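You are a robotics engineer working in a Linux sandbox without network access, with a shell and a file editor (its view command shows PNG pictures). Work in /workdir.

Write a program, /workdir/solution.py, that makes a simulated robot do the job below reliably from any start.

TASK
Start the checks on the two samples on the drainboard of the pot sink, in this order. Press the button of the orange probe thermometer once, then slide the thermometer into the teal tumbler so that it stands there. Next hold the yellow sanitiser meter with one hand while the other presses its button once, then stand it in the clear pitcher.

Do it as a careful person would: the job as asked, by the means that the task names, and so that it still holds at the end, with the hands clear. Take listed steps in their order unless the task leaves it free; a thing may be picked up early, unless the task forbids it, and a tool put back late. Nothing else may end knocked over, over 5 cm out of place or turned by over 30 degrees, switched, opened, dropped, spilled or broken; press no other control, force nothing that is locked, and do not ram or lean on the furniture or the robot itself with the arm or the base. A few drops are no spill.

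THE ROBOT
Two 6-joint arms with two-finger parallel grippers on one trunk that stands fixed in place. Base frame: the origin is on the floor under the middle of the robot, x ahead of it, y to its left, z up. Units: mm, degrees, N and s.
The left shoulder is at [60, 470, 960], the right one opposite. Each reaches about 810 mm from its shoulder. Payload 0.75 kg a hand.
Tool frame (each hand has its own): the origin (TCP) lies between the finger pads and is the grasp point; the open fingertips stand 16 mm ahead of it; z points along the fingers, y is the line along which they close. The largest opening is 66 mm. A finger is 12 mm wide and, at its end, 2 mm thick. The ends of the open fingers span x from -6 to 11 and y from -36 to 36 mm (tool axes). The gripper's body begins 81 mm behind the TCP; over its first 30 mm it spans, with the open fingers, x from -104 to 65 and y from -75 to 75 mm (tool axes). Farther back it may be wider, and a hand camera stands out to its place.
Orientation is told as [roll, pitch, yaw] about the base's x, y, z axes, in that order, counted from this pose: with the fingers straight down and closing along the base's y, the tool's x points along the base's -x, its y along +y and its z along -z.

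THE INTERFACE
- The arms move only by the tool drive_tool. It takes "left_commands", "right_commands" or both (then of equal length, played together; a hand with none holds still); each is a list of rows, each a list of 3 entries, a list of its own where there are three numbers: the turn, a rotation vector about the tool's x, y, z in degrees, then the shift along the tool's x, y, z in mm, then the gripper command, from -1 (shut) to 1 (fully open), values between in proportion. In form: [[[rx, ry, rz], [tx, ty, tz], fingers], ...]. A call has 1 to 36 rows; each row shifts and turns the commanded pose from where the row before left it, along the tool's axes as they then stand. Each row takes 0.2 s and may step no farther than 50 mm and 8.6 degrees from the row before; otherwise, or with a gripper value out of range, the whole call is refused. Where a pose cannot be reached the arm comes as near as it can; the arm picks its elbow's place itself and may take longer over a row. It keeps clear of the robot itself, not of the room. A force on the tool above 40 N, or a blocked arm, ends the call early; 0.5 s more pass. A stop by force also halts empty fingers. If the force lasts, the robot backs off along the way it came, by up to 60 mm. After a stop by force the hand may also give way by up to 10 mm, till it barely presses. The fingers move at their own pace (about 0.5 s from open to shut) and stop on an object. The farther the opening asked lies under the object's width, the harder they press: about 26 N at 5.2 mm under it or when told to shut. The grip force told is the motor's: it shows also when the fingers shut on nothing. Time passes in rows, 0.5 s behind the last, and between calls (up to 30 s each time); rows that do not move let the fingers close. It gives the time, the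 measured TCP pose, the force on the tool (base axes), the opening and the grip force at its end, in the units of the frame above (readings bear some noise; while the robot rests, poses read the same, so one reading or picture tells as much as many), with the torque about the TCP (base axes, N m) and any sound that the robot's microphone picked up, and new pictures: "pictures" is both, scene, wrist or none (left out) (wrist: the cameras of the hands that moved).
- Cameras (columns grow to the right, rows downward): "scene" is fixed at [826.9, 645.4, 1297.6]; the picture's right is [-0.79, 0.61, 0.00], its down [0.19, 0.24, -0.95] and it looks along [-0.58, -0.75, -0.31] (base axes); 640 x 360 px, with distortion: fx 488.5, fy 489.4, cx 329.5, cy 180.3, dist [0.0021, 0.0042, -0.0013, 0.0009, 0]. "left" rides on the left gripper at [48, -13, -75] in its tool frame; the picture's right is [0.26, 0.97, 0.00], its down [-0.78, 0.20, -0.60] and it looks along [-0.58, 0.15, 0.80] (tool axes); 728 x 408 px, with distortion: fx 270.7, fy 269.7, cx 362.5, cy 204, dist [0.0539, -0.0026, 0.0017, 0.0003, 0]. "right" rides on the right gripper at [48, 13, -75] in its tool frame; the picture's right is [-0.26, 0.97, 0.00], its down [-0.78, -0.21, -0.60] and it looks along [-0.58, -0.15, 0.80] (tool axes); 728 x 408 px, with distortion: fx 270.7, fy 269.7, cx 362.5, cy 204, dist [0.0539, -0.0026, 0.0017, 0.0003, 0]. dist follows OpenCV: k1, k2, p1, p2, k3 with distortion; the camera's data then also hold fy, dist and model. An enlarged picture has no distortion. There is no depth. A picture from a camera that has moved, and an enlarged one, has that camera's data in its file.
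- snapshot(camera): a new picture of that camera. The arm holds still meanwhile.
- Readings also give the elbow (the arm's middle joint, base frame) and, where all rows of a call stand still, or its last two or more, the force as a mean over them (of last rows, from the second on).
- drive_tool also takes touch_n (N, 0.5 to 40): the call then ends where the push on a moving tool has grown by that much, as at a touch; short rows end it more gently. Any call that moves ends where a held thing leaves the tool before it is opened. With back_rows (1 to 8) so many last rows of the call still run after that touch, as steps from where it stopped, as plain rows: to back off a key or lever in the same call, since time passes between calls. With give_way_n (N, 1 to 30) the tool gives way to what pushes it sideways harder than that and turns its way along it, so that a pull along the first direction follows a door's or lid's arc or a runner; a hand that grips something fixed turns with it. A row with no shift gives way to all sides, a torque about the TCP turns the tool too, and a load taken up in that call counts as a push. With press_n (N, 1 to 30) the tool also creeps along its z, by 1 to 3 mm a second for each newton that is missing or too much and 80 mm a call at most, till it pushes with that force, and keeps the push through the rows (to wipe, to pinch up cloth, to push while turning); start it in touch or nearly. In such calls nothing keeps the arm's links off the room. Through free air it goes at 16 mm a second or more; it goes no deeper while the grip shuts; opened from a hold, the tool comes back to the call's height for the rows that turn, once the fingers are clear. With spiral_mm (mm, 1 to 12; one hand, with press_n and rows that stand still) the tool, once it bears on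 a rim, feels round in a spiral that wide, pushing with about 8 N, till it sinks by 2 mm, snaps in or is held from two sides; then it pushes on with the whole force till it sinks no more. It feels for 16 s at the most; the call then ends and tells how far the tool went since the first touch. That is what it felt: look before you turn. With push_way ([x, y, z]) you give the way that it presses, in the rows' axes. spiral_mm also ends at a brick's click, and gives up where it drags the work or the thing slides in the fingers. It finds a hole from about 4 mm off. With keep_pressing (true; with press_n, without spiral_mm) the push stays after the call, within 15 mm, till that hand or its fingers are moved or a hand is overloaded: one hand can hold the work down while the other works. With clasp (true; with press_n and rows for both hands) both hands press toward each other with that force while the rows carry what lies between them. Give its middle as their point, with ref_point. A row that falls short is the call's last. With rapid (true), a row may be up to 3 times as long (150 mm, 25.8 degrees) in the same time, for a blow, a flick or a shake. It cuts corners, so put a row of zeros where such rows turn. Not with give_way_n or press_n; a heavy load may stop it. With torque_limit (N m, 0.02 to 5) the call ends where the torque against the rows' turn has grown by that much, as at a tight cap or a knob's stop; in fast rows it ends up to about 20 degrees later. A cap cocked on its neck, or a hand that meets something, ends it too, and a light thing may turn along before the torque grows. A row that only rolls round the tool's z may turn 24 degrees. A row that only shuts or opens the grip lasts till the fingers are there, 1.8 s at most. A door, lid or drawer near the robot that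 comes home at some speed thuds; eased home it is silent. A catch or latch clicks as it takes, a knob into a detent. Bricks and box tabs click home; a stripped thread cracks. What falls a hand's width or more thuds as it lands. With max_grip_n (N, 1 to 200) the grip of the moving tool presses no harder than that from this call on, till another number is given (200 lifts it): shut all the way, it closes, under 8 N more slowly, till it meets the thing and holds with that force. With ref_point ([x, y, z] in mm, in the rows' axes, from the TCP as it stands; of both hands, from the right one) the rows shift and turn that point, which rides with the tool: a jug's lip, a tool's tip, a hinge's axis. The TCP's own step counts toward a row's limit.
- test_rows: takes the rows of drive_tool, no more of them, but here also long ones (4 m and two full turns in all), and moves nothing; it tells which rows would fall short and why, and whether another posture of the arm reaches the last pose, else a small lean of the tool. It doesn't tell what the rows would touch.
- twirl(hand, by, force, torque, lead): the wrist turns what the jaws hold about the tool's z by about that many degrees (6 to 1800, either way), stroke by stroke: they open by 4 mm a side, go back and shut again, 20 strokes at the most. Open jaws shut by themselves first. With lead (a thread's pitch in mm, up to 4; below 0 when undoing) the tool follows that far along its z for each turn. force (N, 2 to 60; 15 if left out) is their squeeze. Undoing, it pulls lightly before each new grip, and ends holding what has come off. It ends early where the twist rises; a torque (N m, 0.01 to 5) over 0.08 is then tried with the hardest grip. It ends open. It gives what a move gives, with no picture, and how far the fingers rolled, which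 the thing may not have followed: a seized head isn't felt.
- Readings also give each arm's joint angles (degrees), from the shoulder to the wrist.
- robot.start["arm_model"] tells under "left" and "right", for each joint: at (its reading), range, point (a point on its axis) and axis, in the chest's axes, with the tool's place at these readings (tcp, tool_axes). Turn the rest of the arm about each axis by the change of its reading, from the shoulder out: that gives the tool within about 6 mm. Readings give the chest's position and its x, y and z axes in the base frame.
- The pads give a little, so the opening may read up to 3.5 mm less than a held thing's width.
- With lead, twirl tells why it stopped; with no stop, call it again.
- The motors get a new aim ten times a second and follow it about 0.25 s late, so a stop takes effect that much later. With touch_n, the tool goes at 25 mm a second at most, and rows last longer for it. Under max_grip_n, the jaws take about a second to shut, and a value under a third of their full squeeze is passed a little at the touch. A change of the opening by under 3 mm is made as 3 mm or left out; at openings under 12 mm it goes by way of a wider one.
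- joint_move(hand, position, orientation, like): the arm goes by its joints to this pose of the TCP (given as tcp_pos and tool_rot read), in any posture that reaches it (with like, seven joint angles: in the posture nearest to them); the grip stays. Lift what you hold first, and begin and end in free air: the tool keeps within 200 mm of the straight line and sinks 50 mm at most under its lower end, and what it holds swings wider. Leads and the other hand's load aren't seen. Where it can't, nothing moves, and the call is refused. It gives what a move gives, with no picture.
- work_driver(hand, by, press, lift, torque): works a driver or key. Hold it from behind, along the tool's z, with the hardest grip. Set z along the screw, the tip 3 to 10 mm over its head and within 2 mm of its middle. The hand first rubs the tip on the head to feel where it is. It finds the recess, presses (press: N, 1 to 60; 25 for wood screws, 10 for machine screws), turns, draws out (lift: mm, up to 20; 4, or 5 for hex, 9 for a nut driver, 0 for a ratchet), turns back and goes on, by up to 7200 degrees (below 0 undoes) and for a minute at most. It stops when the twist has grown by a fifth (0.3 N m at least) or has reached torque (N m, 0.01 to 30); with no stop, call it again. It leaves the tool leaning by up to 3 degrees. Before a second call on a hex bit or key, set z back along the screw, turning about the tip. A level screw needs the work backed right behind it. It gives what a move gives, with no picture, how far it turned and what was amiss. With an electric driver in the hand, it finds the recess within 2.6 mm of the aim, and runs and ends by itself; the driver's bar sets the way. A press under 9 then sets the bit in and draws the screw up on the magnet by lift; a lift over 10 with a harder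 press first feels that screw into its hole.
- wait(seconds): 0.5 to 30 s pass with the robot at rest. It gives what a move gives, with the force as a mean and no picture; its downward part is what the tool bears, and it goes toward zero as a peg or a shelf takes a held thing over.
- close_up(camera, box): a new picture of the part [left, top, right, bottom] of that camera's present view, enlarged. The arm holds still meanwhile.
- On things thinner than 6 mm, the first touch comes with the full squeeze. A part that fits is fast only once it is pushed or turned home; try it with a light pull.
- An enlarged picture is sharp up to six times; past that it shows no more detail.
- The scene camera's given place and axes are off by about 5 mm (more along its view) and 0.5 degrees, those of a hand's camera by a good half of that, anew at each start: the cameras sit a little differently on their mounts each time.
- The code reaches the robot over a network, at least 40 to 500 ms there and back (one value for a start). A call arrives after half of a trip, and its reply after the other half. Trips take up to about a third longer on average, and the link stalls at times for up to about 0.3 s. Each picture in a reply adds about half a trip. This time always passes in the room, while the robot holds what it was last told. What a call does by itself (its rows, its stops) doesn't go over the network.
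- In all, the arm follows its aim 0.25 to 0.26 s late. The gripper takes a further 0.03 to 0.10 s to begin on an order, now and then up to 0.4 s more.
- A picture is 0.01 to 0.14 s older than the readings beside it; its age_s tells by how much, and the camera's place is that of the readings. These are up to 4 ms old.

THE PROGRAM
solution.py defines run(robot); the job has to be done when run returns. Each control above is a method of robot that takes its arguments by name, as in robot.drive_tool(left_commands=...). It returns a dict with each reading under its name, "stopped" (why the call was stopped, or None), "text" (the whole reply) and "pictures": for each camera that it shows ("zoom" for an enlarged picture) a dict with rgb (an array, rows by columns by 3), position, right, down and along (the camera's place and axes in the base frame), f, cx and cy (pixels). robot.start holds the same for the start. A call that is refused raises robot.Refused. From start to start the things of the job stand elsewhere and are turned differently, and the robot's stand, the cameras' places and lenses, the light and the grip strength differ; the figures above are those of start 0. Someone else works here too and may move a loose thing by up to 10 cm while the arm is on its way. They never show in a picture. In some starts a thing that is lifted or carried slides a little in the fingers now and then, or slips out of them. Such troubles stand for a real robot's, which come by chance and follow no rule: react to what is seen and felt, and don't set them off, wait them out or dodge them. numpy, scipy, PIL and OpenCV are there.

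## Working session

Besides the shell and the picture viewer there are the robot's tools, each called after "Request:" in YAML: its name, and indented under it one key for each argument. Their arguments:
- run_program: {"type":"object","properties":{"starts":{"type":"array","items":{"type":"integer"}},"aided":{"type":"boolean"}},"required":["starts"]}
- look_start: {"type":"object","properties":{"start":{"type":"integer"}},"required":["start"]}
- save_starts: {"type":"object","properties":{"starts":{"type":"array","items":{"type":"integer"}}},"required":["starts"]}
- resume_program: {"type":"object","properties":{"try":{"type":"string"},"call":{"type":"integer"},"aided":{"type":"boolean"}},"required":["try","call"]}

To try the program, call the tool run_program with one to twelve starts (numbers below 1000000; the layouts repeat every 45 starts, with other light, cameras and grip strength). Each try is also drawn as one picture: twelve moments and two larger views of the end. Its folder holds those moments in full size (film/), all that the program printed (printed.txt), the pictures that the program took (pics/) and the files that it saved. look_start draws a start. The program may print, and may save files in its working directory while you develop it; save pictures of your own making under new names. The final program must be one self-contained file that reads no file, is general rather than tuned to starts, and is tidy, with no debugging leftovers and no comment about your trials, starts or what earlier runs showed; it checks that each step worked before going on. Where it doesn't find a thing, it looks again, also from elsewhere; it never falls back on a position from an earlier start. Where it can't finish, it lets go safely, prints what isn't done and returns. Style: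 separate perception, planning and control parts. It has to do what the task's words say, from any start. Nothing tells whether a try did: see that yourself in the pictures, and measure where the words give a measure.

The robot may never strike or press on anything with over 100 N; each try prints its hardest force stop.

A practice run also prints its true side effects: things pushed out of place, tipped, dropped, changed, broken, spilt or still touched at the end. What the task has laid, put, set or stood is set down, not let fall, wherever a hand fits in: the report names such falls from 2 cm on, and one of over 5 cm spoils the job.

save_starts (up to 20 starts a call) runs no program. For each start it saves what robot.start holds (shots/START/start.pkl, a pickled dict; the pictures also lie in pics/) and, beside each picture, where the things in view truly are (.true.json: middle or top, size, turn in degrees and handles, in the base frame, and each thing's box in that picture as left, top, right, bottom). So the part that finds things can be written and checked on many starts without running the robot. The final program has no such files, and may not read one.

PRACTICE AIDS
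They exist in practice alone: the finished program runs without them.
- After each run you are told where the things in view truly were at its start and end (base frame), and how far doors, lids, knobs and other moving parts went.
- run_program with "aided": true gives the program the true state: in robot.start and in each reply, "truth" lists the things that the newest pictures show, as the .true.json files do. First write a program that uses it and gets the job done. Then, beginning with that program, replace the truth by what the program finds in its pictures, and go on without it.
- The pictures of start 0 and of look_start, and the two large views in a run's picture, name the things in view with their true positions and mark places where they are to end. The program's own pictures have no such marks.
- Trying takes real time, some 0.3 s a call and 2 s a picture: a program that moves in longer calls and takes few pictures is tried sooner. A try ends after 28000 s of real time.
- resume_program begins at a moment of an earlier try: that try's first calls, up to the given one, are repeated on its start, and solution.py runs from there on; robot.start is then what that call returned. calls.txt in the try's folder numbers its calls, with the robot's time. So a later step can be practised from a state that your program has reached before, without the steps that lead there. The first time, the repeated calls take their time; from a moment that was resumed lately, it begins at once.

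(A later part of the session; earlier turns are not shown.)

```bash
cd /workdir; cat runs/009_start1/dev.txt | cut -c1-190
```

```text
[0 0] survey
[1 1]   drive r 4 [ 269.8  -68.5 1141.9] q [ 62  21  45   0 110  62] F 31 w 66.1   
[2 1]   see scene tumbler True  (q0.86 d[ 0  0  3  1 -2  0] ok) (q0.86 d[ 0  0  3  1 -2  0] ok) err [-4.3 -7.5]
[2 1]   see scene thermometer True  (q0.86 d[ 0  0 -5 -3  0  0] ok) (q0.86 d[ 0  0 -5 -3  0  0] ok) err [ -9.3 -11.6  -0. ] [ -8.9 -10.8   0. ]
[2 1]   see scene meter True  (q0.83 d[ 0  0 -7  2  0  0] ok) (q0.83 d[ 0  0 -7  2  0  0] ok) err [-12.1 -14.8  -0. ] [-12.3 -14.4  -0. ]
[2 1]   see scene pitcher True  (q0.73 d[ 0  0  1  3 -4  0] ok) (q0.73 d[ 0  0  1  3 -4  0] ok) err [-3.9 -7.3] yaw 9.0 handle 42.0 (0) n27
[2 1] park left
[2 1] travel left
[3 7]   drive l 20 [ 289.1  351.4 1210.6] q [ 15 -26  89  16  97 -35] F 16 w 66.1   
[3 7] park right
[3 7] travel right
[4 12]   drive r 23 [ 286.  -354.5 1214.4] q [ 14 -28  90  17  97 -36] F 15 w 66.1   
[4 12] locate
[5 12]   see scene tumbler True  (q0.87 d[ 7  4  6  1 -1  0] ok) err [ -9.6 -10.6]
[5 12]   see scene thermometer True  (q0.89 d[-1  2 -1 -2  0  0] ok) err [-11.  -13.1  -0. ] [-10.6 -12.3   0. ]
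[5 12]   see scene meter True  (q0.83 d[ 6 -5 -5  2  0  0] ok) err [-12.3 -15.   -0. ] [-12.5 -14.5  -0. ]
[5 12]   see scene pitcher True  (q0.73 d[ 1  3  5 -1 -1  0] ok) err [-3.9 -7.3] yaw 9.0 handle 42.0 (0) n27
[6 12]   see scene tumbler True  (q0.92 d[ 4  2  5 -1  2  0] ok) err [ -8.8 -10.1]
[7 12]   see scene thermometer True  (q0.63 d[ 1 -1  0 -2  0  0] ok) err [-10.4 -11.9  -0. ] [ -9.9 -11.1   0. ]
[8 12]   see scene meter True  (q0.52 d[ 4 -4 -4  1 -1  0] ok) err [-12.7 -14.2   0. ] [-13.1 -13.7  -0. ]
[9 12]   see scene pitcher True  (q0.67 d[10 18 15  0 -1  0] ok) err [ -8.  -10.1] yaw 9.0 handle 270.0 (1) n20
[10 12]   see left tumbler True  (q0.84 d[18 14  5  0 -2  0] ok) err [-10.4 -10.2]
[10 12]   see left thermometer True  (q0.84 d[ -7   3 -11   3   0  -2] ok) err [ -7.3 -10.3  -0. ] [-7.  -9.6  0. ]
[10 12]   see left meter True  (q0.76 d[ 3  1  0 -2 -1  0] ok) err [ -7.9 -10.6  -0. ] [ -8.1 -10.2  -0. ]
[10 12]   see left pitcher True  (q0.83 d[-8  3 -2  0 -3  0] ok) err [-5.9 -9.1] yaw 9.0 handle 270.0 (1) n14
[11 12]   see right tumbler False  err [-5.8 -8. ]
[11 12]   see right thermometer True  (q0.78 d[ 12 -38  27   0  -1  -2] ok) err [-5.7 -8.9 -0. ] [-5.5 -8.2  0. ]
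[11 12]   see right meter False  err [-6.7 -9.8  0. ] [-6.9 -9.4  0. ]
[11 12]   see right pitcher True  (q0.83 d[ 2  2 -2  1 -2  0] ok) err [-4.6 -7.4] yaw 9.0 handle 240.0 (-3) n14
[11 12] locate
[12 12]   see scene tumbler True  (q0.82 d[ 7  3  5  0 -1  0] ok) err [-4.8 -7. ]
[12 12]   see scene thermometer True  (q0.88 d[-2  4 -3 -2  1  1] ok) err [-5.6 -8.7 -0. ] [-5.5 -8.1  0. ]
[12 12]   see scene meter True  (q0.81 d[ 5 -4 -3  2  0 -1] ok) err [-6.6 -9.7  0. ] [-6.8 -9.2  0. ]
[12 12]   see scene pitcher True  (q0.78 d[13 14  8  0 -5  0] ok) err [-4.6 -7.4] yaw 9.0 handle 240.0 (-3) n14
[12 12] press thermometer tumbler
[12 12]   choose left 0.1 tip[31.6 -0.  23.9] b15 s0 w0 A
[12 12]   choose left 0.1 tip[31.6 -0.  23.9] b15 s0 w0 A
[12 12] park right
[13 20]   drive l 2 [ 288.6  352.  1210.7] q [ 15 -27  90  16  96 -35] F 8 w 0.0   
[13 20] travel left
[14 24]   drive l 19 [ 510.5  254.3 1039.4] q [ 22  20  67   9  81 -44] F 22 w 0.0   
[15 24]   see left thermometer True  (q0.93 d[1 1 0 2 1 0] ok) err [-5.7 -8.1 -0. ] [-5.8 -7.5  0. ]
[15 24]   settled 4.5 [-0.3 -0.4  4.5 -0.2  0.6  0.2]
[16 27]   drive l 6 [510.1 252.4 984.6] q [ 22  21  77  10  71 -46] F 9 w 0.0   
[17 28]   drive l 1 [510.1 255.  984.4] q [ 22  21  77  10  72 -46] F 12 w 0.0   
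[18 28]   drive l 1 [511.1 254.8 987.5] q [ 22  21  76  10  72 -46] F 9 w 0.0   
[18 28]   settled 2.4 [ 2.   0.7  0.8  0.1  0.4 -0.1]
[19 28]   see left thermometer True  (q0.94 d[ 1  0 -1  0 -2  0] ok) err [-5.6 -7.9 -0. ] [-5.7 -7.4  0. ]
[20 30]   drive l 4 [512.8 245.2 952.7] q [ 23  24  79  10  67 -46] F 9 w 0.0   
[21 31]   drive l 1 [513.7 243.6 952.3] q [ 23  24  79  10  67 -46] F 14 w 0.0   
[22 32]   drive l 1 [516.2 248.3 951.8] q [ 22  24  79  10  66 -46] F 15 w 0.0   
[23 33]   drive l 1 [513.3 247.1 951.8] q [ 23  24  79  10  67 -46] F 11 w 0.0   
[23 33]   settled 3.8 [ 2.6 -0.9  2.4  0.4  0.6 -0.2]
[24 34]   drive l 1 [513.5 244.6 946.5] q [ 23  24  80  10  66 -47] F 9 w 0.0   
[25 35]   drive l 1 [513.7 244.5 945.5] q [ 23  24  80  10  65 -46] F 8 w 0.0   
[26 36]   drive l 1 [514.8 245.2 942. ] q [ 23  24  80  10  65 -47] F 9 w 0.0   
[27 37]   drive l 1 [514.8 246.3 941.2] q [ 23  24  80  10  65 -47] F 12 w 0.0 click  
[28 38]   drive l 2 [514.4 248.8 948.6] q [ 22  24  79  10  67 -46] F 10 w 0.0   
[28 38]   pushed True
[29 41]   drive l 12 [ 511.   258.9 1044.9] q [ 21  20  67   9  82 -44] F 10 w 0.0   
[29 41] stand thermometer tumbler
[29 41] pick_up thermometer
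[29 41]   choose left 0.1 tip[-8.   0.  -5.5] b10 s0 w0 A
[29 41] park right
[30 44]   drive l 2 [ 511.1  259.9 1050.4] q [ 21  20  66   9  83 -44] F 7 w 53.5   
[30 44] travel left
[31 45]   drive l 4 [528.3 216.3 998.7] q [ 26  31  57   5  84 -39] F 27 w 53.5   
[32 45]   see left thermometer True  (q0.93 d[ 2 -1  0  1  0 -1] ok) err [ -5.1 -10.1  -0. ] [-4.3 -9.6  0. ]
[32 45]   settled 4.9 [ 0.9 -1.9  4.4  0.1  0.3 -0.5]
[33 48]   drive l 6 [529.2 214.3 943.9] q [ 26  32  65   6  75 -41] F 9 w 53.5   
[34 48]   drive l 1 [532.  218.4 943.6] q [ 26  32  66   6  75 -40] F 11 w 53.5   
[35 49]   drive l 1 [529.7 215.1 944.7] q [ 26  32  65   6  75 -40] F 8 w 53.5   
[35 49]   settled 3.4 [ 0.6 -1.4  3.   0.4  0.3 -0.3]
[36 49]   see left thermometer True  (q0.92 d[1 0 1 1 0 0] ok) err [-4.9 -9.9  0. ] [-4.2 -9.4  0. ]
[37 51]   drive l 1 [531.6 217.6 947.6] q [ 26  32  65   6  75 -41] F 11 w 53.5   
[37 51]   settled 1.8 [ 0.6  1.4  0.9  0.3  0.2 -0.1]
[38 52]   drive l 4 [530.9 211.3 910.3] q [ 27  34  68   6  70 -41] F 12 w 53.5   
[39 54]   drive l 1 [531.9 211.8 911.3] q [ 27  34  68   6  70 -41] F 8 w 53.5   
[40 54]   drive l 1 [533.6 209.6 913.9] q [ 27  34  68   6  70 -41] F 13 w 53.5   
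[40 54]   settled 1.3 [-1.2 -0.   0.2 -0.1 -0.1 -0.1]
[41 56]   drive l 2 [533.6 208.6 914.7] q [ 27  34  68   6  70 -41] F 4 w 37.3   
[42 58]   drive l 10 [530.8 223.1 990.5] q [ 26  32  57   6  84 -40] F 11 w 37.3   
[43 58]   see left thermometer True  (q0.91 d[ 0  1 -2  1  5  0] ok) err [ -5.5 -10.4  -0.2] [-4.9 -9.4  0.7] held tip[-9.6 -0.  -3.4] b6 s0 w0 A
[43 58] insert thermometer tumbler
[43 58] park right
[43 58] travel left
[44 67]   drive l 36 [ 436.4  297.2 1213.6] q [ 47  -6  85 -53  78 -90] F 19 w 37.3   
[45 70]   drive l 13 [ 413.5  346.7 1224. ] q [  49  -12   97  -68   82 -100] F 17 w 37.3   
[46 70]   see left thermometer True  (q0.91 d[0 0 0 0 0 0] ok) err [-5.  -7.8  1.1] [-3.1 -9.2  1.2] held tip[-9.7 -0.2 -3.4] b6 s0 w0 A
[47 70]   see scene tumbler True  (q0.87 d[ 6  3  5  0 -1  0] ok) err [-4.  -6.3]
[47 70]   see scene thermometer True  (q0.94 d[-1  3 -4  2  5 -1] ok) err [-4.  -4.1 -1.2] [-6.3 -6.6 -0.7] held tip[-9.5 -0.3 -3.5] b4 s1 w0 A
[48 70]   see left tumbler True  (q0.66 d[-5 -5  4 -1  1  0] ok) err [-5.4 -6.1]
[49 73]   drive l 2 [ 417.   340.4 1212.7] q [ 49 -13 102 -71  78 -97] F 16 w 37.3   
[49 73]   settled 0.9 [0.2 0.4 0.1 0.1 0.1 0.4]
[50 73]   see left thermometer True  (q0.91 d[ 0  0  0  0 -1  0] ok) err [-5.6 -4.3 -1.4] [-5.2 -5.  -1.6] held tip[-9.7 -0.2 -3.4] b6 s1 w0 A
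[51 73]   see scene tumbler True  (q0.84 d[ 6  4  5  1 -1  0] ok) err [-5.4 -6.2]
[51 73]   see scene thermometer True  (q0.95 d[ 1  0 -2 -2  5  0] ok) err [-4.3 -4.2 -1.1] [-6.4 -6.3 -1.1] held tip[-9.6 -0.1 -3.5] b4 s0 w0 A
[52 73]   see left tumbler True  (q0.70 d[-6  1  4  1  2  0] ok) err [-5.6 -6.7]
[53 76]   drive l 2 [ 417.6  340.9 1211. ] q [ 49 -15 104 -71  75 -98] F 16 w 37.3   
[53 76]   settled 2.9 [-0.9 -1.6  1.7  0.1  0.1  0.1]
[54 78]   drive l 8 [ 409.2  334.1 1135.9] q [ 51 -14 117 -75  73 -83] F 7 w 37.3   
[55 78]   see left thermometer True  (q0.91 d[ 0  0  0  0 -1  0] ok) err [-5.2 -4.2 -0.5] [-5.2 -5.  -0.6] held tip[-9.7 -0.2 -3.4] b6 s0 w0 A
[56 80]   drive l 4 [ 405.6  331.4 1099. ] q [ 52 -12 122 -77  71 -76] F 6 w 37.3   
[57 82]   drive l 4 [ 401.8  330.4 1061.5] q [ 52  -9 127 -79  70 -68] F 6 w 37.3   
[57 82]   settled 1.5 [-1.1 -0.4  0.5 -0.4 -0.1  0.3]
[58 84]   drive l 2 [ 401.7  330.3 1061.3] q [ 52  -9 127 -79  70 -68] F 3 w 54.2   
[59 86]   drive l 8 [ 341.   303.1 1083.6] q [ 66 -13 126 -72  83 -70] F 10 w 54.2   
[60 86]   see left thermometer True  (q0.92 d[-4  1 -5  0  4  0] ok) err [-4.8 -3.9 -0.4] [-4.9 -3.9 -0.1]
[60 86] park left
[60 86] travel left
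[61 95]   drive l 36 [ 300.4  361.5 1187.6] q [ 19 -25  92   8  96 -39] F 13 w 54.2   
[62 97]   drive l 7 [ 295.5  357.9 1211.8] q [ 14 -26  89  15  97 -37] F 11 w 54.2   
[63 99]   drive l 2 [ 294.9  357.7 1212.6] q [ 14 -26  89  15  97 -36] F 3 w 66.1   
[63 99] locate
[64 99]   see scene tumbler True  (q0.80 d[ 3  2  3  0 -1  0] ok) err [-5.8 -6.5]
[64 99]   see scene thermometer True  (q0.97 d[ 5 -2 -1  0  2  0] ok) err [-4.8 -3.9 -0.4] [-4.9 -3.9 -0.1]
[64 99]   see scene meter True  (q0.82 d[ 6 -5 -4  2  0  0] ok) err [-7.3 -8.5  0. ] [-7.5 -8.   0. ]
[64 99]   see scene pitcher True  (q0.77 d[ 6  5  3  0 -4  0] ok) err [-5.2 -5.9] yaw 9.0 handle 240.0 (-3) n14
[64 99]   RESULT thermometer True
[64 99] locate
[65 99]   see scene tumbler True  (q0.79 d[ 3  2  2  1 -1  0] ok) err [-5.8 -6.5]
[65 99]   see scene thermometer True  (q0.97 d[ 5 -2 -1  1  2  0] ok) err [-4.8 -3.9 -0.4] [-4.9 -3.9 -0.1]
[65 99]   see scene meter True  (q0.83 d[ 6 -4 -4  2  0 -1] ok) err [-7.3 -8.5  0. ] [-7.5 -8.   0. ]
[65 99]   see scene pitcher True  (q0.78 d[ 6  4  2  1 -4  0] ok) err [-5.2 -5.9] yaw 9.0 handle 240.0 (-3) n14
[65 99] press meter pitcher
[65 99] pick_up meter
[65 99]   choose left 3.9 tip[-25.    0.   -4.4] b-20 s0 w-0 A
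[65 99] park right
[66 102]   drive l 2 [ 295.   357.9 1212.9] q [ 14 -26  89  15  97 -36] F 6 w 54.0   
[66 102] travel left
[67 110]   drive l 36 [ 424.1  103.6 1016.4] q [ 40  22  70  15  75 115] F 21 w 54.0   
[68 112]   drive l 6 [422.4  82.5 994. ] q [ 42  26  68  15  73 127] F 22 w 54.0   
[69 112]   see left meter True  (q0.91 d[-2 -3  0  1  0  0] ok) err [-7.3 -6.3  0. ] [-7.2 -5.8  0. ]
[69 112]   settled 5.7 [ 0.6 -0.8  5.6 -0.2 -0.2 -0.7]
[70 114]   drive l 6 [418.6  82.2 941.3] q [ 42  27  76  16  64 123] F 9 w 54.0   
[71 115]   drive l 1 [419.1  83.2 940.3] q [ 42  27  76  15  64 124] F 21 w 54.0   
[72 116]   drive l 1 [423.7  82.9 943.8] q [ 42  27  75  16  64 123] F 10 w 54.0   
[72 116]   settled 2.9 [-1.6 -2.3  0.3  0.1 -0.2 -0.1]
[73 116]   see left meter True  (q0.95 d[-1  0  0  0  0  0] ok) err [-7.2 -5.9  0. ] [-7.1 -5.5  0. ]
[73 116]   settled 2.3 [-1.  -2.   0.3  0.1 -0.2 -0. ]
[74 118]   drive l 4 [419.9  70.6 909.8] q [ 43  30  77  16  60 123] F 8 w 54.0   
[74 118]   settled 1.7 [-1.   0.7  1.2 -0.2 -0.1 -0.2]
[75 120]   drive l 2 [419.2  70.5 909. ] q [ 43  30  77  16  60 123] F 8 w 37.3   
[76 123]   drive l 10 [423.2  89.1 986.3] q [ 41  26  69  14  73 126] F 10 w 37.3   
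[77 123]   see left meter True  (q0.93 d[ 0 -1  1  1  0  0] ok) err [-6.2 -5.8  0.9] [-6.2 -4.9  1.3] held tip[-25.1  -0.6  -8.2] b-20 s1 w-0 A
[77 123] hand_over meter
[77 123] park right
[77 123] hold_up meter
[77 123] travel left
[78 132]   drive l 36 [ 280.5  -45.  1127.6] q [ 48  21  92 108  68 107] F 19 w 37.3   
[79 134]   drive l 8 [ 323.3  -46.5 1106.3] q [ 47  24  93 116  64 114] F 3 w 37.3   
[80 134]   see left meter True  (q0.87 d[-3  0 -8  1  5  0] ok) err [-9.7 -8.2  1.4] [-7.7 -2.7  1.1] held tip[-22.4  -0.6  -2.5] b-25 s2 w-0 A
[80 134]   choose right 1.1 tip[28.  -0.  -4.4] b20 s0 w0 Ak
[81 136]   drive r 2 [ 282.7 -355.6 1216.4] q [ 14 -28  90  17  97 -36] F 6 w 54.0   
[81 136] travel right
[82 144]   drive r 36 [ 275.8 -219.2 1189.9] q [ 20 -26 110  57  73  47] F 8 w 54.0   
[83 152]   drive r 36 [ 316.3 -180.6 1150.6] q [ 26 -23 131 100  48 131] F 7 w 54.0   
[84 153]   drive r 1 [ 317.3 -180.6 1149.4] q [ 26 -23 131 100  47 133] F 6 w 54.0   
[85 153]   see right meter True  (q0.98 d[-5  5  7 -3 -2  1] ok) err [-6.1 -5.4  1. ] [-4.5 -2.4  1. ] held tip[-22.5  -0.6  -2.7] b-24 s1 w-0 A
[86 154]   drive r 2 [ 330.4 -178.2 1137.6] q [ 25 -20 130  99  48 133] F 13 w 54.0   
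[86 154]   settled 5.1 [-1.   4.5 -2.  -0.4 -0.1  0.3]
[87 156]   drive r 6 [ 357.8 -128.5 1141.3] q [ 32 -11 121 102  42 131] F 13 w 54.0   
[87 156]   settled 1.7 [ 1.4  0.7 -0.5 -0.4  0.3  0.1]
[88 156]   see right meter True  (q0.96 d[ 1  0  0 -1 -2  0] ok) err [-5.  -4.9 -0.6] [-5.1 -3.1  0.8] held tip[-22.6  -0.6  -2.5] b-24 s1 w-0 A
[88 156]   settled 1.0 [ 0.1  0.2 -0.8  0.1  1.4 -0. ]
[89 158]   drive r 4 [ 366.3  -93.8 1134.6] q [ 36  -5 116 104  38 130] F 13 w 54.0   
[89 158]   settled 1.5 [-0.9  1.2  0.4 -0.1  0.4  0.5]
[90 160]   drive r 2 [ 366.8  -93.3 1135.7] q [ 36  -5 115 104  38 131] F 14 w 37.3   
[91 161]   drive l 2 [ 325.8  -46.2 1100.6] q [ 47  24  93 116  64 114] F 1 w 54.2   
[92 164]   drive l 8 [ 340.6   21.3 1079.8] q [ 39  20 104 113  72 112] F 18 w 54.2   
[93 164]   see right meter True  (q0.93 d[1 0 0 0 0 0] ok) err [-5.6 -5.2 -0.3] [-4.7 -3.4  0.4] held tip[27.1 -0.  -5. ] b19 s0 w-0 Ak
[94 166]   drive l 2 [ 340.4   22.4 1079.7] q [ 38  20 104 112  72 112] F 17 w 0.0   
[94 166]   choose left 0.1 tip[38.4  0.  23.9] b-15 s0 w0 B
[94 166]   choose left 0.1 tip[38.4  0.  23.9] b-15 s0 w0 B
[94 166] travel left
[95 174]   drive l 36 [ 422.4   32.5 1119.3] q [ 30  30  78  99  78 -12] F 21 w 0.0   
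[96 177]   drive l 15 [ 441.2   39.7 1126. ] q [ 28  32  71  96  80 -44] F 22 w 0.0   
[97 177]   see left meter True  (q0.80 d[ 2 -4  1  1  1  0] ok) err [-5.7 -4.9  2.3] [-5.6 -2.9  1.7] held tip[27.  -0.1 -5.1] b19 s1 w-0 Ak
[98 179]   drive l 1 [ 443.6   38.6 1129.3] q [ 29  32  70  96  80 -42] F 8 w 0.0   
[99 180]   drive l 1 [ 439.7   37.6 1134.8] q [ 29  32  70  96  79 -43] F 25 w 0.0   
[99 180]   settled 1.8 [-0.3  1.6  0.7 -0.   0.   0.1]
[100 182]   drive l 6 [ 412.   -10.9 1130.1] q [ 35  32  70  97  73 -44] F 23 w 0.0   
[101 183]   drive l 1 [ 417.2   -7.8 1134.1] q [ 35  32  69  97  74 -43] F 23 w 0.0   
[102 184]   drive l 1 [ 414.8   -9.4 1128.5] q [ 35  32  70  97  73 -44] F 19 w 0.0   
[103 184]   drive l 1 [ 413.   -10.7 1127.8] q [ 35  32  70  97  73 -44] F 6 w 0.0   
[103 184]   settled 7.5 [ 2.5  6.9  0.1 -0.6  0.3 -0.3]
[104 184]   see left meter True  (q0.87 d[0 0 2 0 1 1] ok) err [-5.2 -4.8  2.8] [-5.2 -3.4  2.7] held tip[27.  -0.  -5.1] b20 s1 w-0 Ak
[105 187]   drive l 4 [ 403.3  -43.8 1133.6] q [ 39  35  64  97  70 -41] F 25 w 0.0   
[106 188]   drive l 1 [ 403.6  -44.6 1133.8] q [ 39  35  64  96  70 -41] F 13 w 0.0   
[107 188]   drive l 1 [ 407.3  -41.8 1132.9] q [ 38  35  64  96  70 -41] F 23 w 0.0   
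[108 189]   drive l 1 [ 403.9  -42.4 1133.7] q [ 39  35  64  97  70 -41] F 26 w 0.0   
[108 189]   settled 3.4 [ 0.8  3.3 -0.8  0.2 -0.1 -0.4]
[109 190]   drive l 1 [ 400.1  -48.7 1130.5] q [ 39  35  65  97  69 -41] F 9 w 0.0   
[110 191]   drive l 1 [ 398.2  -50.6 1140.5] q [ 40  35  63  97  69 -41] F 10 w 0.0   
[111 192]   drive l 1 [ 396.9  -50.8 1135.6] q [ 40  35  64  98  69 -42] F 9 w 0.0   
[112 193]   drive l 1 [ 397.2  -53.2 1131.8] q [ 40  35  64  97  68 -41] F 26 w 0.0   
[113 194]   drive l 1 [ 397.1  -55.  1131.1] q [ 40  35  64  97  68 -41] F 27 w 0.0 click  
[114 195]   drive l 2 [ 410.2  -40.  1128.8] q [ 38  36  64  97  70 -41] F 27 w 0.0   
[114 195]   pushed True
[115 198]   drive l 10 [ 441.7   41.  1130.8] q [ 28  32  70  95  80 -42] F 26 w 0.0   
[115 198] stand meter pitcher
[115 198] insert meter pitcher
[115 198] park left
[115 198] travel left
[116 205]   drive l 26 [ 289.3  358.1 1217.3] q [ 14 -27  89  15  96 -36] F 15 w 0.0   
[117 207]   drive l 2 [ 289.1  358.1 1216.8] q [ 15 -28  89  15  96 -36] F 2 w 65.7   
[117 207] travel right
[118 216]   drive r 36 [ 248.8  -97.9 1246.3] q [ 40 -15  99  71  60  76] F 8 w 37.3   
[119 224]   drive r 36 [ 227.7 -117.5 1251.5] q [ 43 -16  90  49  69  43] F 16 w 37.3   
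[120 232]   drive r 36 [ 325.4 -114.6 1213.2] q [ 54  -3  72  -2  74 -34] F 20 w 37.3   
[121 239]   drive r 36 [ 398.5 -115.6 1291.8] q [  64    9   54  -52   78 -109] F 3 w 37.3   
[122 243]   drive r 16 [ 400.6 -114.2 1312.9] q [  66   12   50  -60   80 -122] F 20 w 37.3   
[123 243]   see right meter True  (q0.95 d[-4  0  3  0  3  0] ok) err [-6.3 -4.5  1. ] [-6.3 -3.9  0.8] held tip[30.5 -0.1 -3.8] b23 s1 w-0 Ak
[124 243]   see scene pitcher True  (q0.81 d[ 9 10  4  1 -5  0] ok) err [-3.5 -3.4] yaw 9.0 handle 240.0 (-3) n13
[124 243]   see scene meter True  (q0.92 d[ 1 -4  4  0 -1 -3] ok) err [-6.2 -5.   1.9] [-6.2 -5.1  1.7] held tip[30.5 -0.1 -3.8] b23 s1 w-0 Ak
[125 243]   see right pitcher True  (q0.98 d[-1 -1  2  1 -1  0] ok) err [-3.9 -3.7] yaw 9.0 handle 240.0 (-3) n11
[126 246]   drive r 2 [ 401.8 -113.8 1304. ] q [  66   12   50  -58   80 -123] F 9 w 37.3   
[126 246]   settled 1.7 [-0.7 -0.  -0.6 -0.  -0.2 -0. ]
[127 250]   drive r 16 [ 372.2 -111.7 1194.3] q [ 72   3  90 -76  70 -90] F 19 w 37.3   
[128 250]   see right meter True  (q0.94 d[0 0 0 0 0 0] ok) err [-6.2 -4.3  0.5] [-5.3 -3.9  0.3] held tip[30.7 -0.1 -3.7] b23 s1 w-0 Ak
[129 253]   drive r 6 [ 359.1 -115.6 1145.6] q [ 74   3 102 -86  71 -74] F 5 w 37.3   
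[130 255]   drive r 6 [ 346.  -116.4 1091.8] q [ 76   8 111 -94  76 -59] F 8 w 37.3   
[131 256]   drive r 1 [ 346.3 -116.8 1091.4] q [ 76   8 112 -94  76 -58] F 11 w 37.3   
[131 256]   settled 3.8 [ 2.3 -0.5 -3.2  0.5  0.6  0.1]
[132 257]   drive r 2 [ 348.5 -117.9 1083.9] q [ 76   8 112 -93  75 -58] F 5 w 54.2   
[133 259]   drive r 8 [ 272.3 -117.3 1089.3] q [ 88   6 114 -89  86 -58] F 16 w 54.2   
[134 259]   see right meter True  (q0.81 d[-6 -4 -3 -2 10  0] ok) err [-3.5 -4.5  1. ] [-4.6 -4.2  1.2]
[134 259] park right
[134 259] travel right
[135 268]   drive r 36 [ 306.2 -371.8 1157.4] q [ 30 -22  95 -12  97 -40] F 7 w 54.2   
[136 271]   drive r 12 [ 294.5 -346.8 1216.2] q [ 14 -26  89  18  95 -34] F 8 w 54.2   
[137 272]   drive r 2 [ 294.3 -347.3 1217.9] q [ 14 -26  89  18  95 -34] F 9 w 66.1   
[137 272] locate
[138 272]   see scene tumbler True  (q0.80 d[ 3  2  3  0 -1  0] ok) err [-4.6 -4.1]
[138 272]   see scene thermometer True  (q0.97 d[ 5 -2 -1  0  2  0] ok) 
[138 272]   see scene meter True  (q0.87 d[ 1  3 -3  1 -1 -3] ok) err [-3.5 -4.5  1. ] [-4.6 -4.2  1.2]
[138 272]   see scene pitcher True  (q0.92 d[18 29 18 -2  1  0] ok) err [-4.1 -4.2] yaw 9.0 handle 240.0 (-3) n11
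[138 272]   RESULT meter True
[138 272] cpu 17
```

View /workdir/runs/009_start1/film.png

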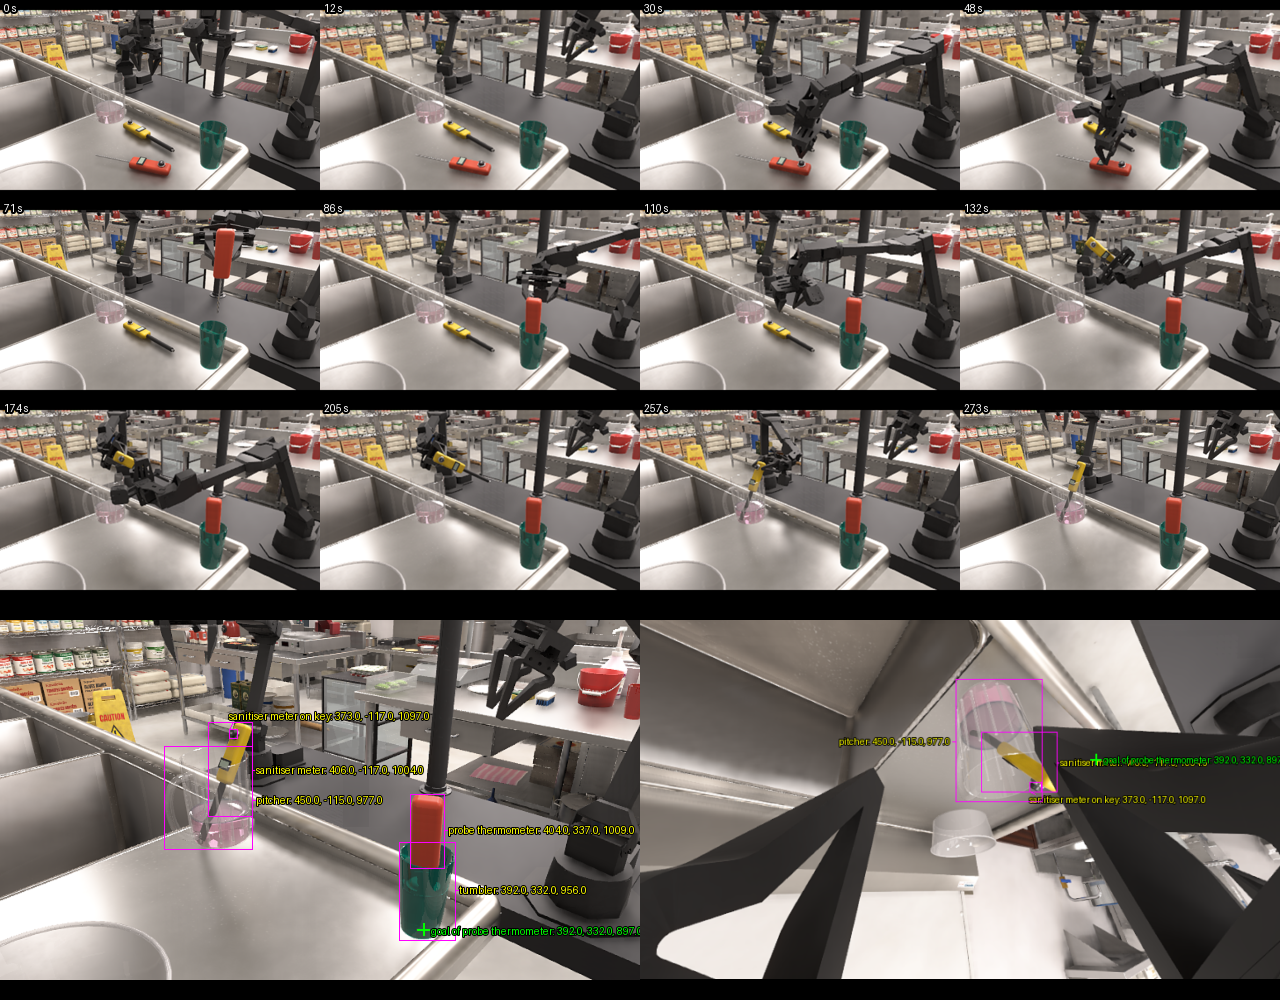

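```bash
cd /workdir && ls && wc -l dev/src/*.py dev/debug.py && cat dev/build.sh && cat dev/src/a_model.py
```

```text
__pycache__
dev
pics
runs
shots
solution.py
start0
  274 dev/src/a_model.py
  372 dev/src/b_see.py
  234 dev/src/c_world.py
  340 dev/src/d_plan.py
   99 dev/src/e_ctl.py
  272 dev/src/f_job.py
   71 dev/debug.py
 1662 total
#!/bin/bash
# build.sh [final]
cd /workdir
cat dev/src/[a-f]_*.py > solution.py
[ "$1" = final ] || cat dev/debug.py >> solution.py
[ -n "$2" ] && cat $2 >> solution.py
python3 -m py_compile solution.py && wc -l solution.py
"""Start the checks on the two samples on the drainboard.

The thermometer's button is pressed and the thermometer is stood in the tumbler. Then one hand
holds the meter up while the other presses its button, and the meter is stood in the pitcher.

Parts: models, perception, planning, control, job. Units are mm and degrees. A pose is a 4 x 4
matrix in the base frame; most geometric functions also take stacks of poses.
"""
from copy import deepcopy
from dataclasses import dataclass
from functools import cached_property
from itertools import product

import cv2
import numpy as np
from scipy.sparse.csgraph import dijkstra
from scipy.spatial import ConvexHull
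from scipy.spatial.distance import cdist
from scipy.spatial.transform import Rotation

# ======================================================================================
# Models: geometry, the robot and the things
# ======================================================================================

X, Y, Z = 0, 1, 2
UP = np.array([0.0, 0.0, 1.0])


def pose(axes=None, origin=(0, 0, 0)):
    axes, origin = np.eye(3) if axes is None else np.asarray(axes), np.asarray(origin, float)
    T = np.zeros(np.broadcast_shapes(axes.shape[:-2], origin.shape[:-1]) + (4, 4))
    T[..., :3, :3], T[..., :3, 3], T[..., 3, 3] = axes, origin, 1
    return T


def shift(x=0, y=0, z=0):
    return pose(origin=np.stack(np.broadcast_arrays(x, y, z), -1))


def turn(axis, degrees):
    angle = np.radians(degrees)
    i, j = (axis + 1) % 3, (axis + 2) % 3
    T = np.tile(np.eye(4), np.shape(angle) + (1, 1))
    T[..., i, i] = T[..., j, j] = np.cos(angle)
    T[..., j, i], T[..., i, j] = np.sin(angle), -np.sin(angle)
    return T


def inverse(T):
    axes = np.swapaxes(T[..., :3, :3], -1, -2)
    return pose(axes, -(axes @ T[..., :3, 3:])[..., 0])


def carry(T, points):
    """Points given in the frame T, in the frame that T is given in."""
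    return np.asarray(points, float) @ np.swapaxes(T[..., :3, :3], -1, -2) + T[..., None, :3, 3]


def place(T, point=(0, 0, 0)):
    return carry(T, [point])[..., 0, :]


def nudge(T, step):
    """T shifted by step[:3] and turned by the rotation vector step[3:], in its own axes."""
    return T @ pose(Rotation.from_rotvec(step[3:], degrees=True).as_matrix(), step[:3])


def offset(A, B):
    """The step that nudges A into B."""
    T = inverse(A) @ B
    return np.r_[T[:3, 3], Rotation.from_matrix(T[:3, :3]).as_rotvec(degrees=True)]


def heading(T):
    """The direction of a frame's x axis seen from above."""
    return np.degrees(np.arctan2(T[..., Y, X], T[..., X, X]))


def length(vectors):
    return np.linalg.norm(vectors, axis=-1)


def grid(*axes):
    """Every combination of the given values, as one flat array for each axis."""
    return [a.ravel().astype(float) for a in np.meshgrid(*axes, indexing="ij")]


def ring(radius, z, x=0.0, count=24):
    angle = np.linspace(0, 2 * np.pi, count, endpoint=False)
    return np.c_[x + radius * np.cos(angle), radius * np.sin(angle), np.full(count, z)]


def jacobian(function, size, step=0.02):
    return np.stack([(function(e) - function(-e)) / (2 * step) for e in np.eye(size) * step], -1)


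# --- The robot ---

SIDE = {"left": 1, "right": -1}
OTHER = {"left": "right", "right": "left"}
UPPER_ARM, FOREARM, HAND_LENGTH = (60.0, 0.0, 300.0), 300.0, 200.0
MAX_OPENING = 66.0
FINGERTIP = (3.7, 0.0, 16.0)


def shoulder(hand):
    return np.array([60.0, 470.0 * SIDE[hand], 960.0])


def arm_frames(hand, q):
    """The frames of the elbow and the tool at the joint angles q."""
    q, side = np.asarray(q, float), SIDE[hand]
    elbow = (shift(*shoulder(hand)) @ turn(Z, -side * q[..., 0]) @ turn(Y, q[..., 1])
             @ shift(*UPPER_ARM) @ turn(Y, q[..., 2]))
    tool = (elbow @ shift(z=FOREARM) @ turn(Z, -side * q[..., 3]) @ turn(Y, q[..., 4])
            @ turn(Z, -side * q[..., 5]) @ shift(z=HAND_LENGTH))
    return elbow, tool


def tool_pose(hand, q):
    return arm_frames(hand, q)[1]


def joint_angles(hand, tool):
    """The joint angles for a tool pose, with elbow up and wrist bent down; NaN out of reach."""
    wrist = place(tool, (0, 0, -HAND_LENGTH)) - shoulder(hand)
    upper, crook = length(UPPER_ARM), np.arctan2(UPPER_ARM[X], UPPER_ARM[Z])
    cosine = (length(wrist) ** 2 - upper ** 2 - FOREARM ** 2) / (2 * upper * FOREARM)
    bend = np.arccos(np.where(abs(cosine) <= 1, cosine, np.nan))
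    swing = np.arctan2(wrist[..., Y], wrist[..., X])
    lean = (np.arctan2(length(wrist[..., :2]), wrist[..., Z])
            - np.arctan2(FOREARM * np.sin(bend), upper + FOREARM * np.cos(bend)))
    M = turn(Y, -np.degrees(lean + bend)) @ turn(Z, -np.degrees(swing)) @ tool
    side = SIDE[hand]
    return np.degrees(np.stack([
        -side * swing, lean - crook, bend + crook,
        -side * np.arctan2(M[..., 1, 2], M[..., 0, 2]), np.arccos(np.clip(M[..., 2, 2], -1, 1)),
        -side * np.arctan2(M[..., 2, 1], -M[..., 2, 0])], -1))


def camera_mount(hand):
    """A hand's camera in its tool frame, as built: axes right, down, along."""
    side = SIDE[hand]
    axes = np.array([[0.256 * side, 0.967, 0.0], [-0.776, 0.206 * side, -0.596],
                     [-0.577, 0.153 * side, 0.803]]).T
    return pose(Rotation.from_matrix(axes).as_matrix(), (48.3, -13.0 * side, -75.0))


def finger_balls(opening):
    """Balls (x, y, z, radius) that cover the fingers."""
    finger = [(3.5, 1, 12, 4), (3, 2, 4, 7), (1, 5, -8, 11), (0, 10, -24, 16), (-14, 12, -40, 14),
              (16, 12, -36, 14), (0, 12, -60, 21)]
    return np.array([(x, s * (opening / 2 + y), z, r) for s in (-1, 1) for x, y, z, r in finger])


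def body_balls(hand):
    """Balls that cover the gripper's rail, its two camera housings and the wrist."""
    side = SIDE[hand]
    rail = [(x, y, -92, 20) for x in (-13, 13) for y in (-59, -30, 0, 30, 59)]
    housing = [(x, y, z, 23) for x, z in ((-94, -104), (-68, -117)) for y in (-10, 10)]
    camera = [(55, -13 * side, -86, 14), (37, -13 * side, -92, 12)]
    wrist = [(-42, 0, -120, 18), (0, 0, -125, 35), (0, 0, -162, 34), (0, 0, -200, 36)]
    return np.array(rail + housing + camera + wrist, float)


def arm_balls(hand, q, opening):
    """Centres and radii of balls that cover the whole arm: fingers, gripper, links."""
    elbow, tool = arm_frames(hand, q)
    gripper = np.r_[finger_balls(opening), body_balls(hand)]
    forearm = carry(elbow, [(0, 0, z) for z in range(0, 261, 43)])
    base = shoulder(hand)
    upper = base + (place(elbow) - base)[..., None, :] * np.linspace(0.1, 0.85, UPPER_ARM_BALL_COUNT)[:, None]
    centres = np.concatenate([carry(tool, gripper[:, :3]), forearm, upper], -2)
    return centres, np.r_[gripper[:, 3], [36] * 7, [48] * UPPER_ARM_BALL_COUNT]


FINGER_BALL_COUNT, UPPER_ARM_BALL_COUNT = len(finger_balls(0)), 5


def finger_hulls(opening):
    """Sets of points whose convex hulls just contain the fingers."""
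    blade = [(16.5, -2.5, 10, 1.5), (-21, -18, 16, 17)]
    root = [(-20, -18, 16, 17), (-29, -24, 28, 22), (-72, -28, 24, 26)]
    return [np.array([(x, s * (opening / 2 + y), z) for z, low, high, outer in sections
                      for x in (low, high) for y in (-0.5, outer)])
            for s in (-1, 1) for sections in (blade, root)]


def finger_outlines(hand):
    """The outlines of the open fingertips as the hand's camera sees them, in the tool frame."""
    near = [(11.9, -49.1, -8), (9.0, -33.3, 16), (-1.4, -33.2, 16), (-14.4, -36.9, -16)]
    far = [(-14.5, 36.5, -20), (-1.5, 32.8, 16), (8.7, 32.8, 16), (13.3, 44.8, -8)]
    return (np.array([near, far]) * (1, SIDE[hand], 1))[:, ::SIDE[hand]]


# --- The things ---

BOARD_Z = 893.0

# An instrument's frame lies in the middle of its body: x runs from the probe to the button's
# end, z out of the face with the button and the display.
BODY = np.array([60.0, 19.0, 11.0])
KEY_TOP = (35.0, 0.0, 23.0)
DISPLAY_X = -25.0

# A vessel's frame lies in the middle of its foot, z up; the pitcher's handle is on its x.
VESSEL_FLOOR = 4.0
HANDLE = np.array([(64, 0, 143), (90, 0, 143), (109, 0, 132), (119, 0, 112), (121, 0, 85),
                   (115, 0, 57), (99, 0, 33), (80, 0, 24), (60, 0, 22)], float)
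HANDLE_RADIUS = 8.5
SPOUT = (-71.0, 0.0, 168.0)


@dataclass(frozen=True)
class Shape:
    """A convex part. colour is 1 where it has the thing's colour, -1 where it is a patch
    without that colour, and 0 where it only hides other outlines."""
    points: np.ndarray
    colour: int
    samples: int


@dataclass(frozen=True)
class Instrument:
    name: str
    colour: str
    tip_x: float
    probe_radius: float

    @cached_property
    def shapes(self):
        a, b = np.radians(grid(range(0, 91, 18), range(0, 91, 18)))
        corner = BODY - (8, 8, 8.3) + 8 * np.c_[np.cos(a) * np.cos(b), np.sin(a) * np.cos(b), np.sin(b)]
        body = np.concatenate([corner * signs for signs in product((-1, 1), repeat=3)])
        x, top = KEY_TOP[X], KEY_TOP[Z]
        bezel = np.r_[ring(10.4, 11, x), ring(10.4, 15.2, x)]
        key = np.r_[ring(7.7, 12, x), ring(7.7, top - 1.8, x), ring(6.2, top - 0.3, x)]
        display = np.c_[tuple(grid((DISPLAY_X - 10.3, DISPLAY_X + 10.3), (-17, 17), (10.5, 12.4)))]
        radius = self.probe_radius + 1
        probe = np.r_[ring(radius, -BODY[X] + 1), ring(radius, self.tip_x)][:, ::-1]
        return [Shape(body, 1, 120), Shape(bezel, -1, 30), Shape(key, -1, 24),
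                Shape(display, -1, 40), Shape(probe, 0, 0)]

    @cached_property
    def balls(self):
        body = [(x, y, 0, 13) for x in (-49, -25, 0, 25, 49) for y in (-8, 8)]
        radius = self.probe_radius + 1
        probe = [(x, 0, 0, radius) for x in np.linspace(self.tip_x + radius, -70, 7)]
        return np.array(body + probe + [(KEY_TOP[X], 0, 15, 9)], float)


@dataclass(frozen=True)
class Vessel:
    """coloured gives the coloured part's (radius, z) at both ends. rest tells how far off the
    middle an instrument is let go: at its tip, and the other way at the rim."""
    name: str
    colour: str
    radius: float
    height: float
    coloured: tuple
    rest: tuple

    @cached_property
    def shapes(self):
        return [Shape(np.concatenate([ring(r, z, count=36) for r, z in self.coloured]), 1, 100)]


THERMOMETER = Instrument("thermometer", "orange", tip_x=-175.0, probe_radius=2.0)
METER = Instrument("meter", "yellow", tip_x=-183.0, probe_radius=6.5)
TUMBLER = Vessel("tumbler", "teal", 38.0, 125.0, coloured=((28.5, 1), (38, 125)), rest=(14, 16))
PITCHER = Vessel("pitcher", "pink", 64.0, 167.0, coloured=((51, 4), (54, 54)), rest=(24, 38))
THINGS = (TUMBLER, THERMOMETER, METER, PITCHER)
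```

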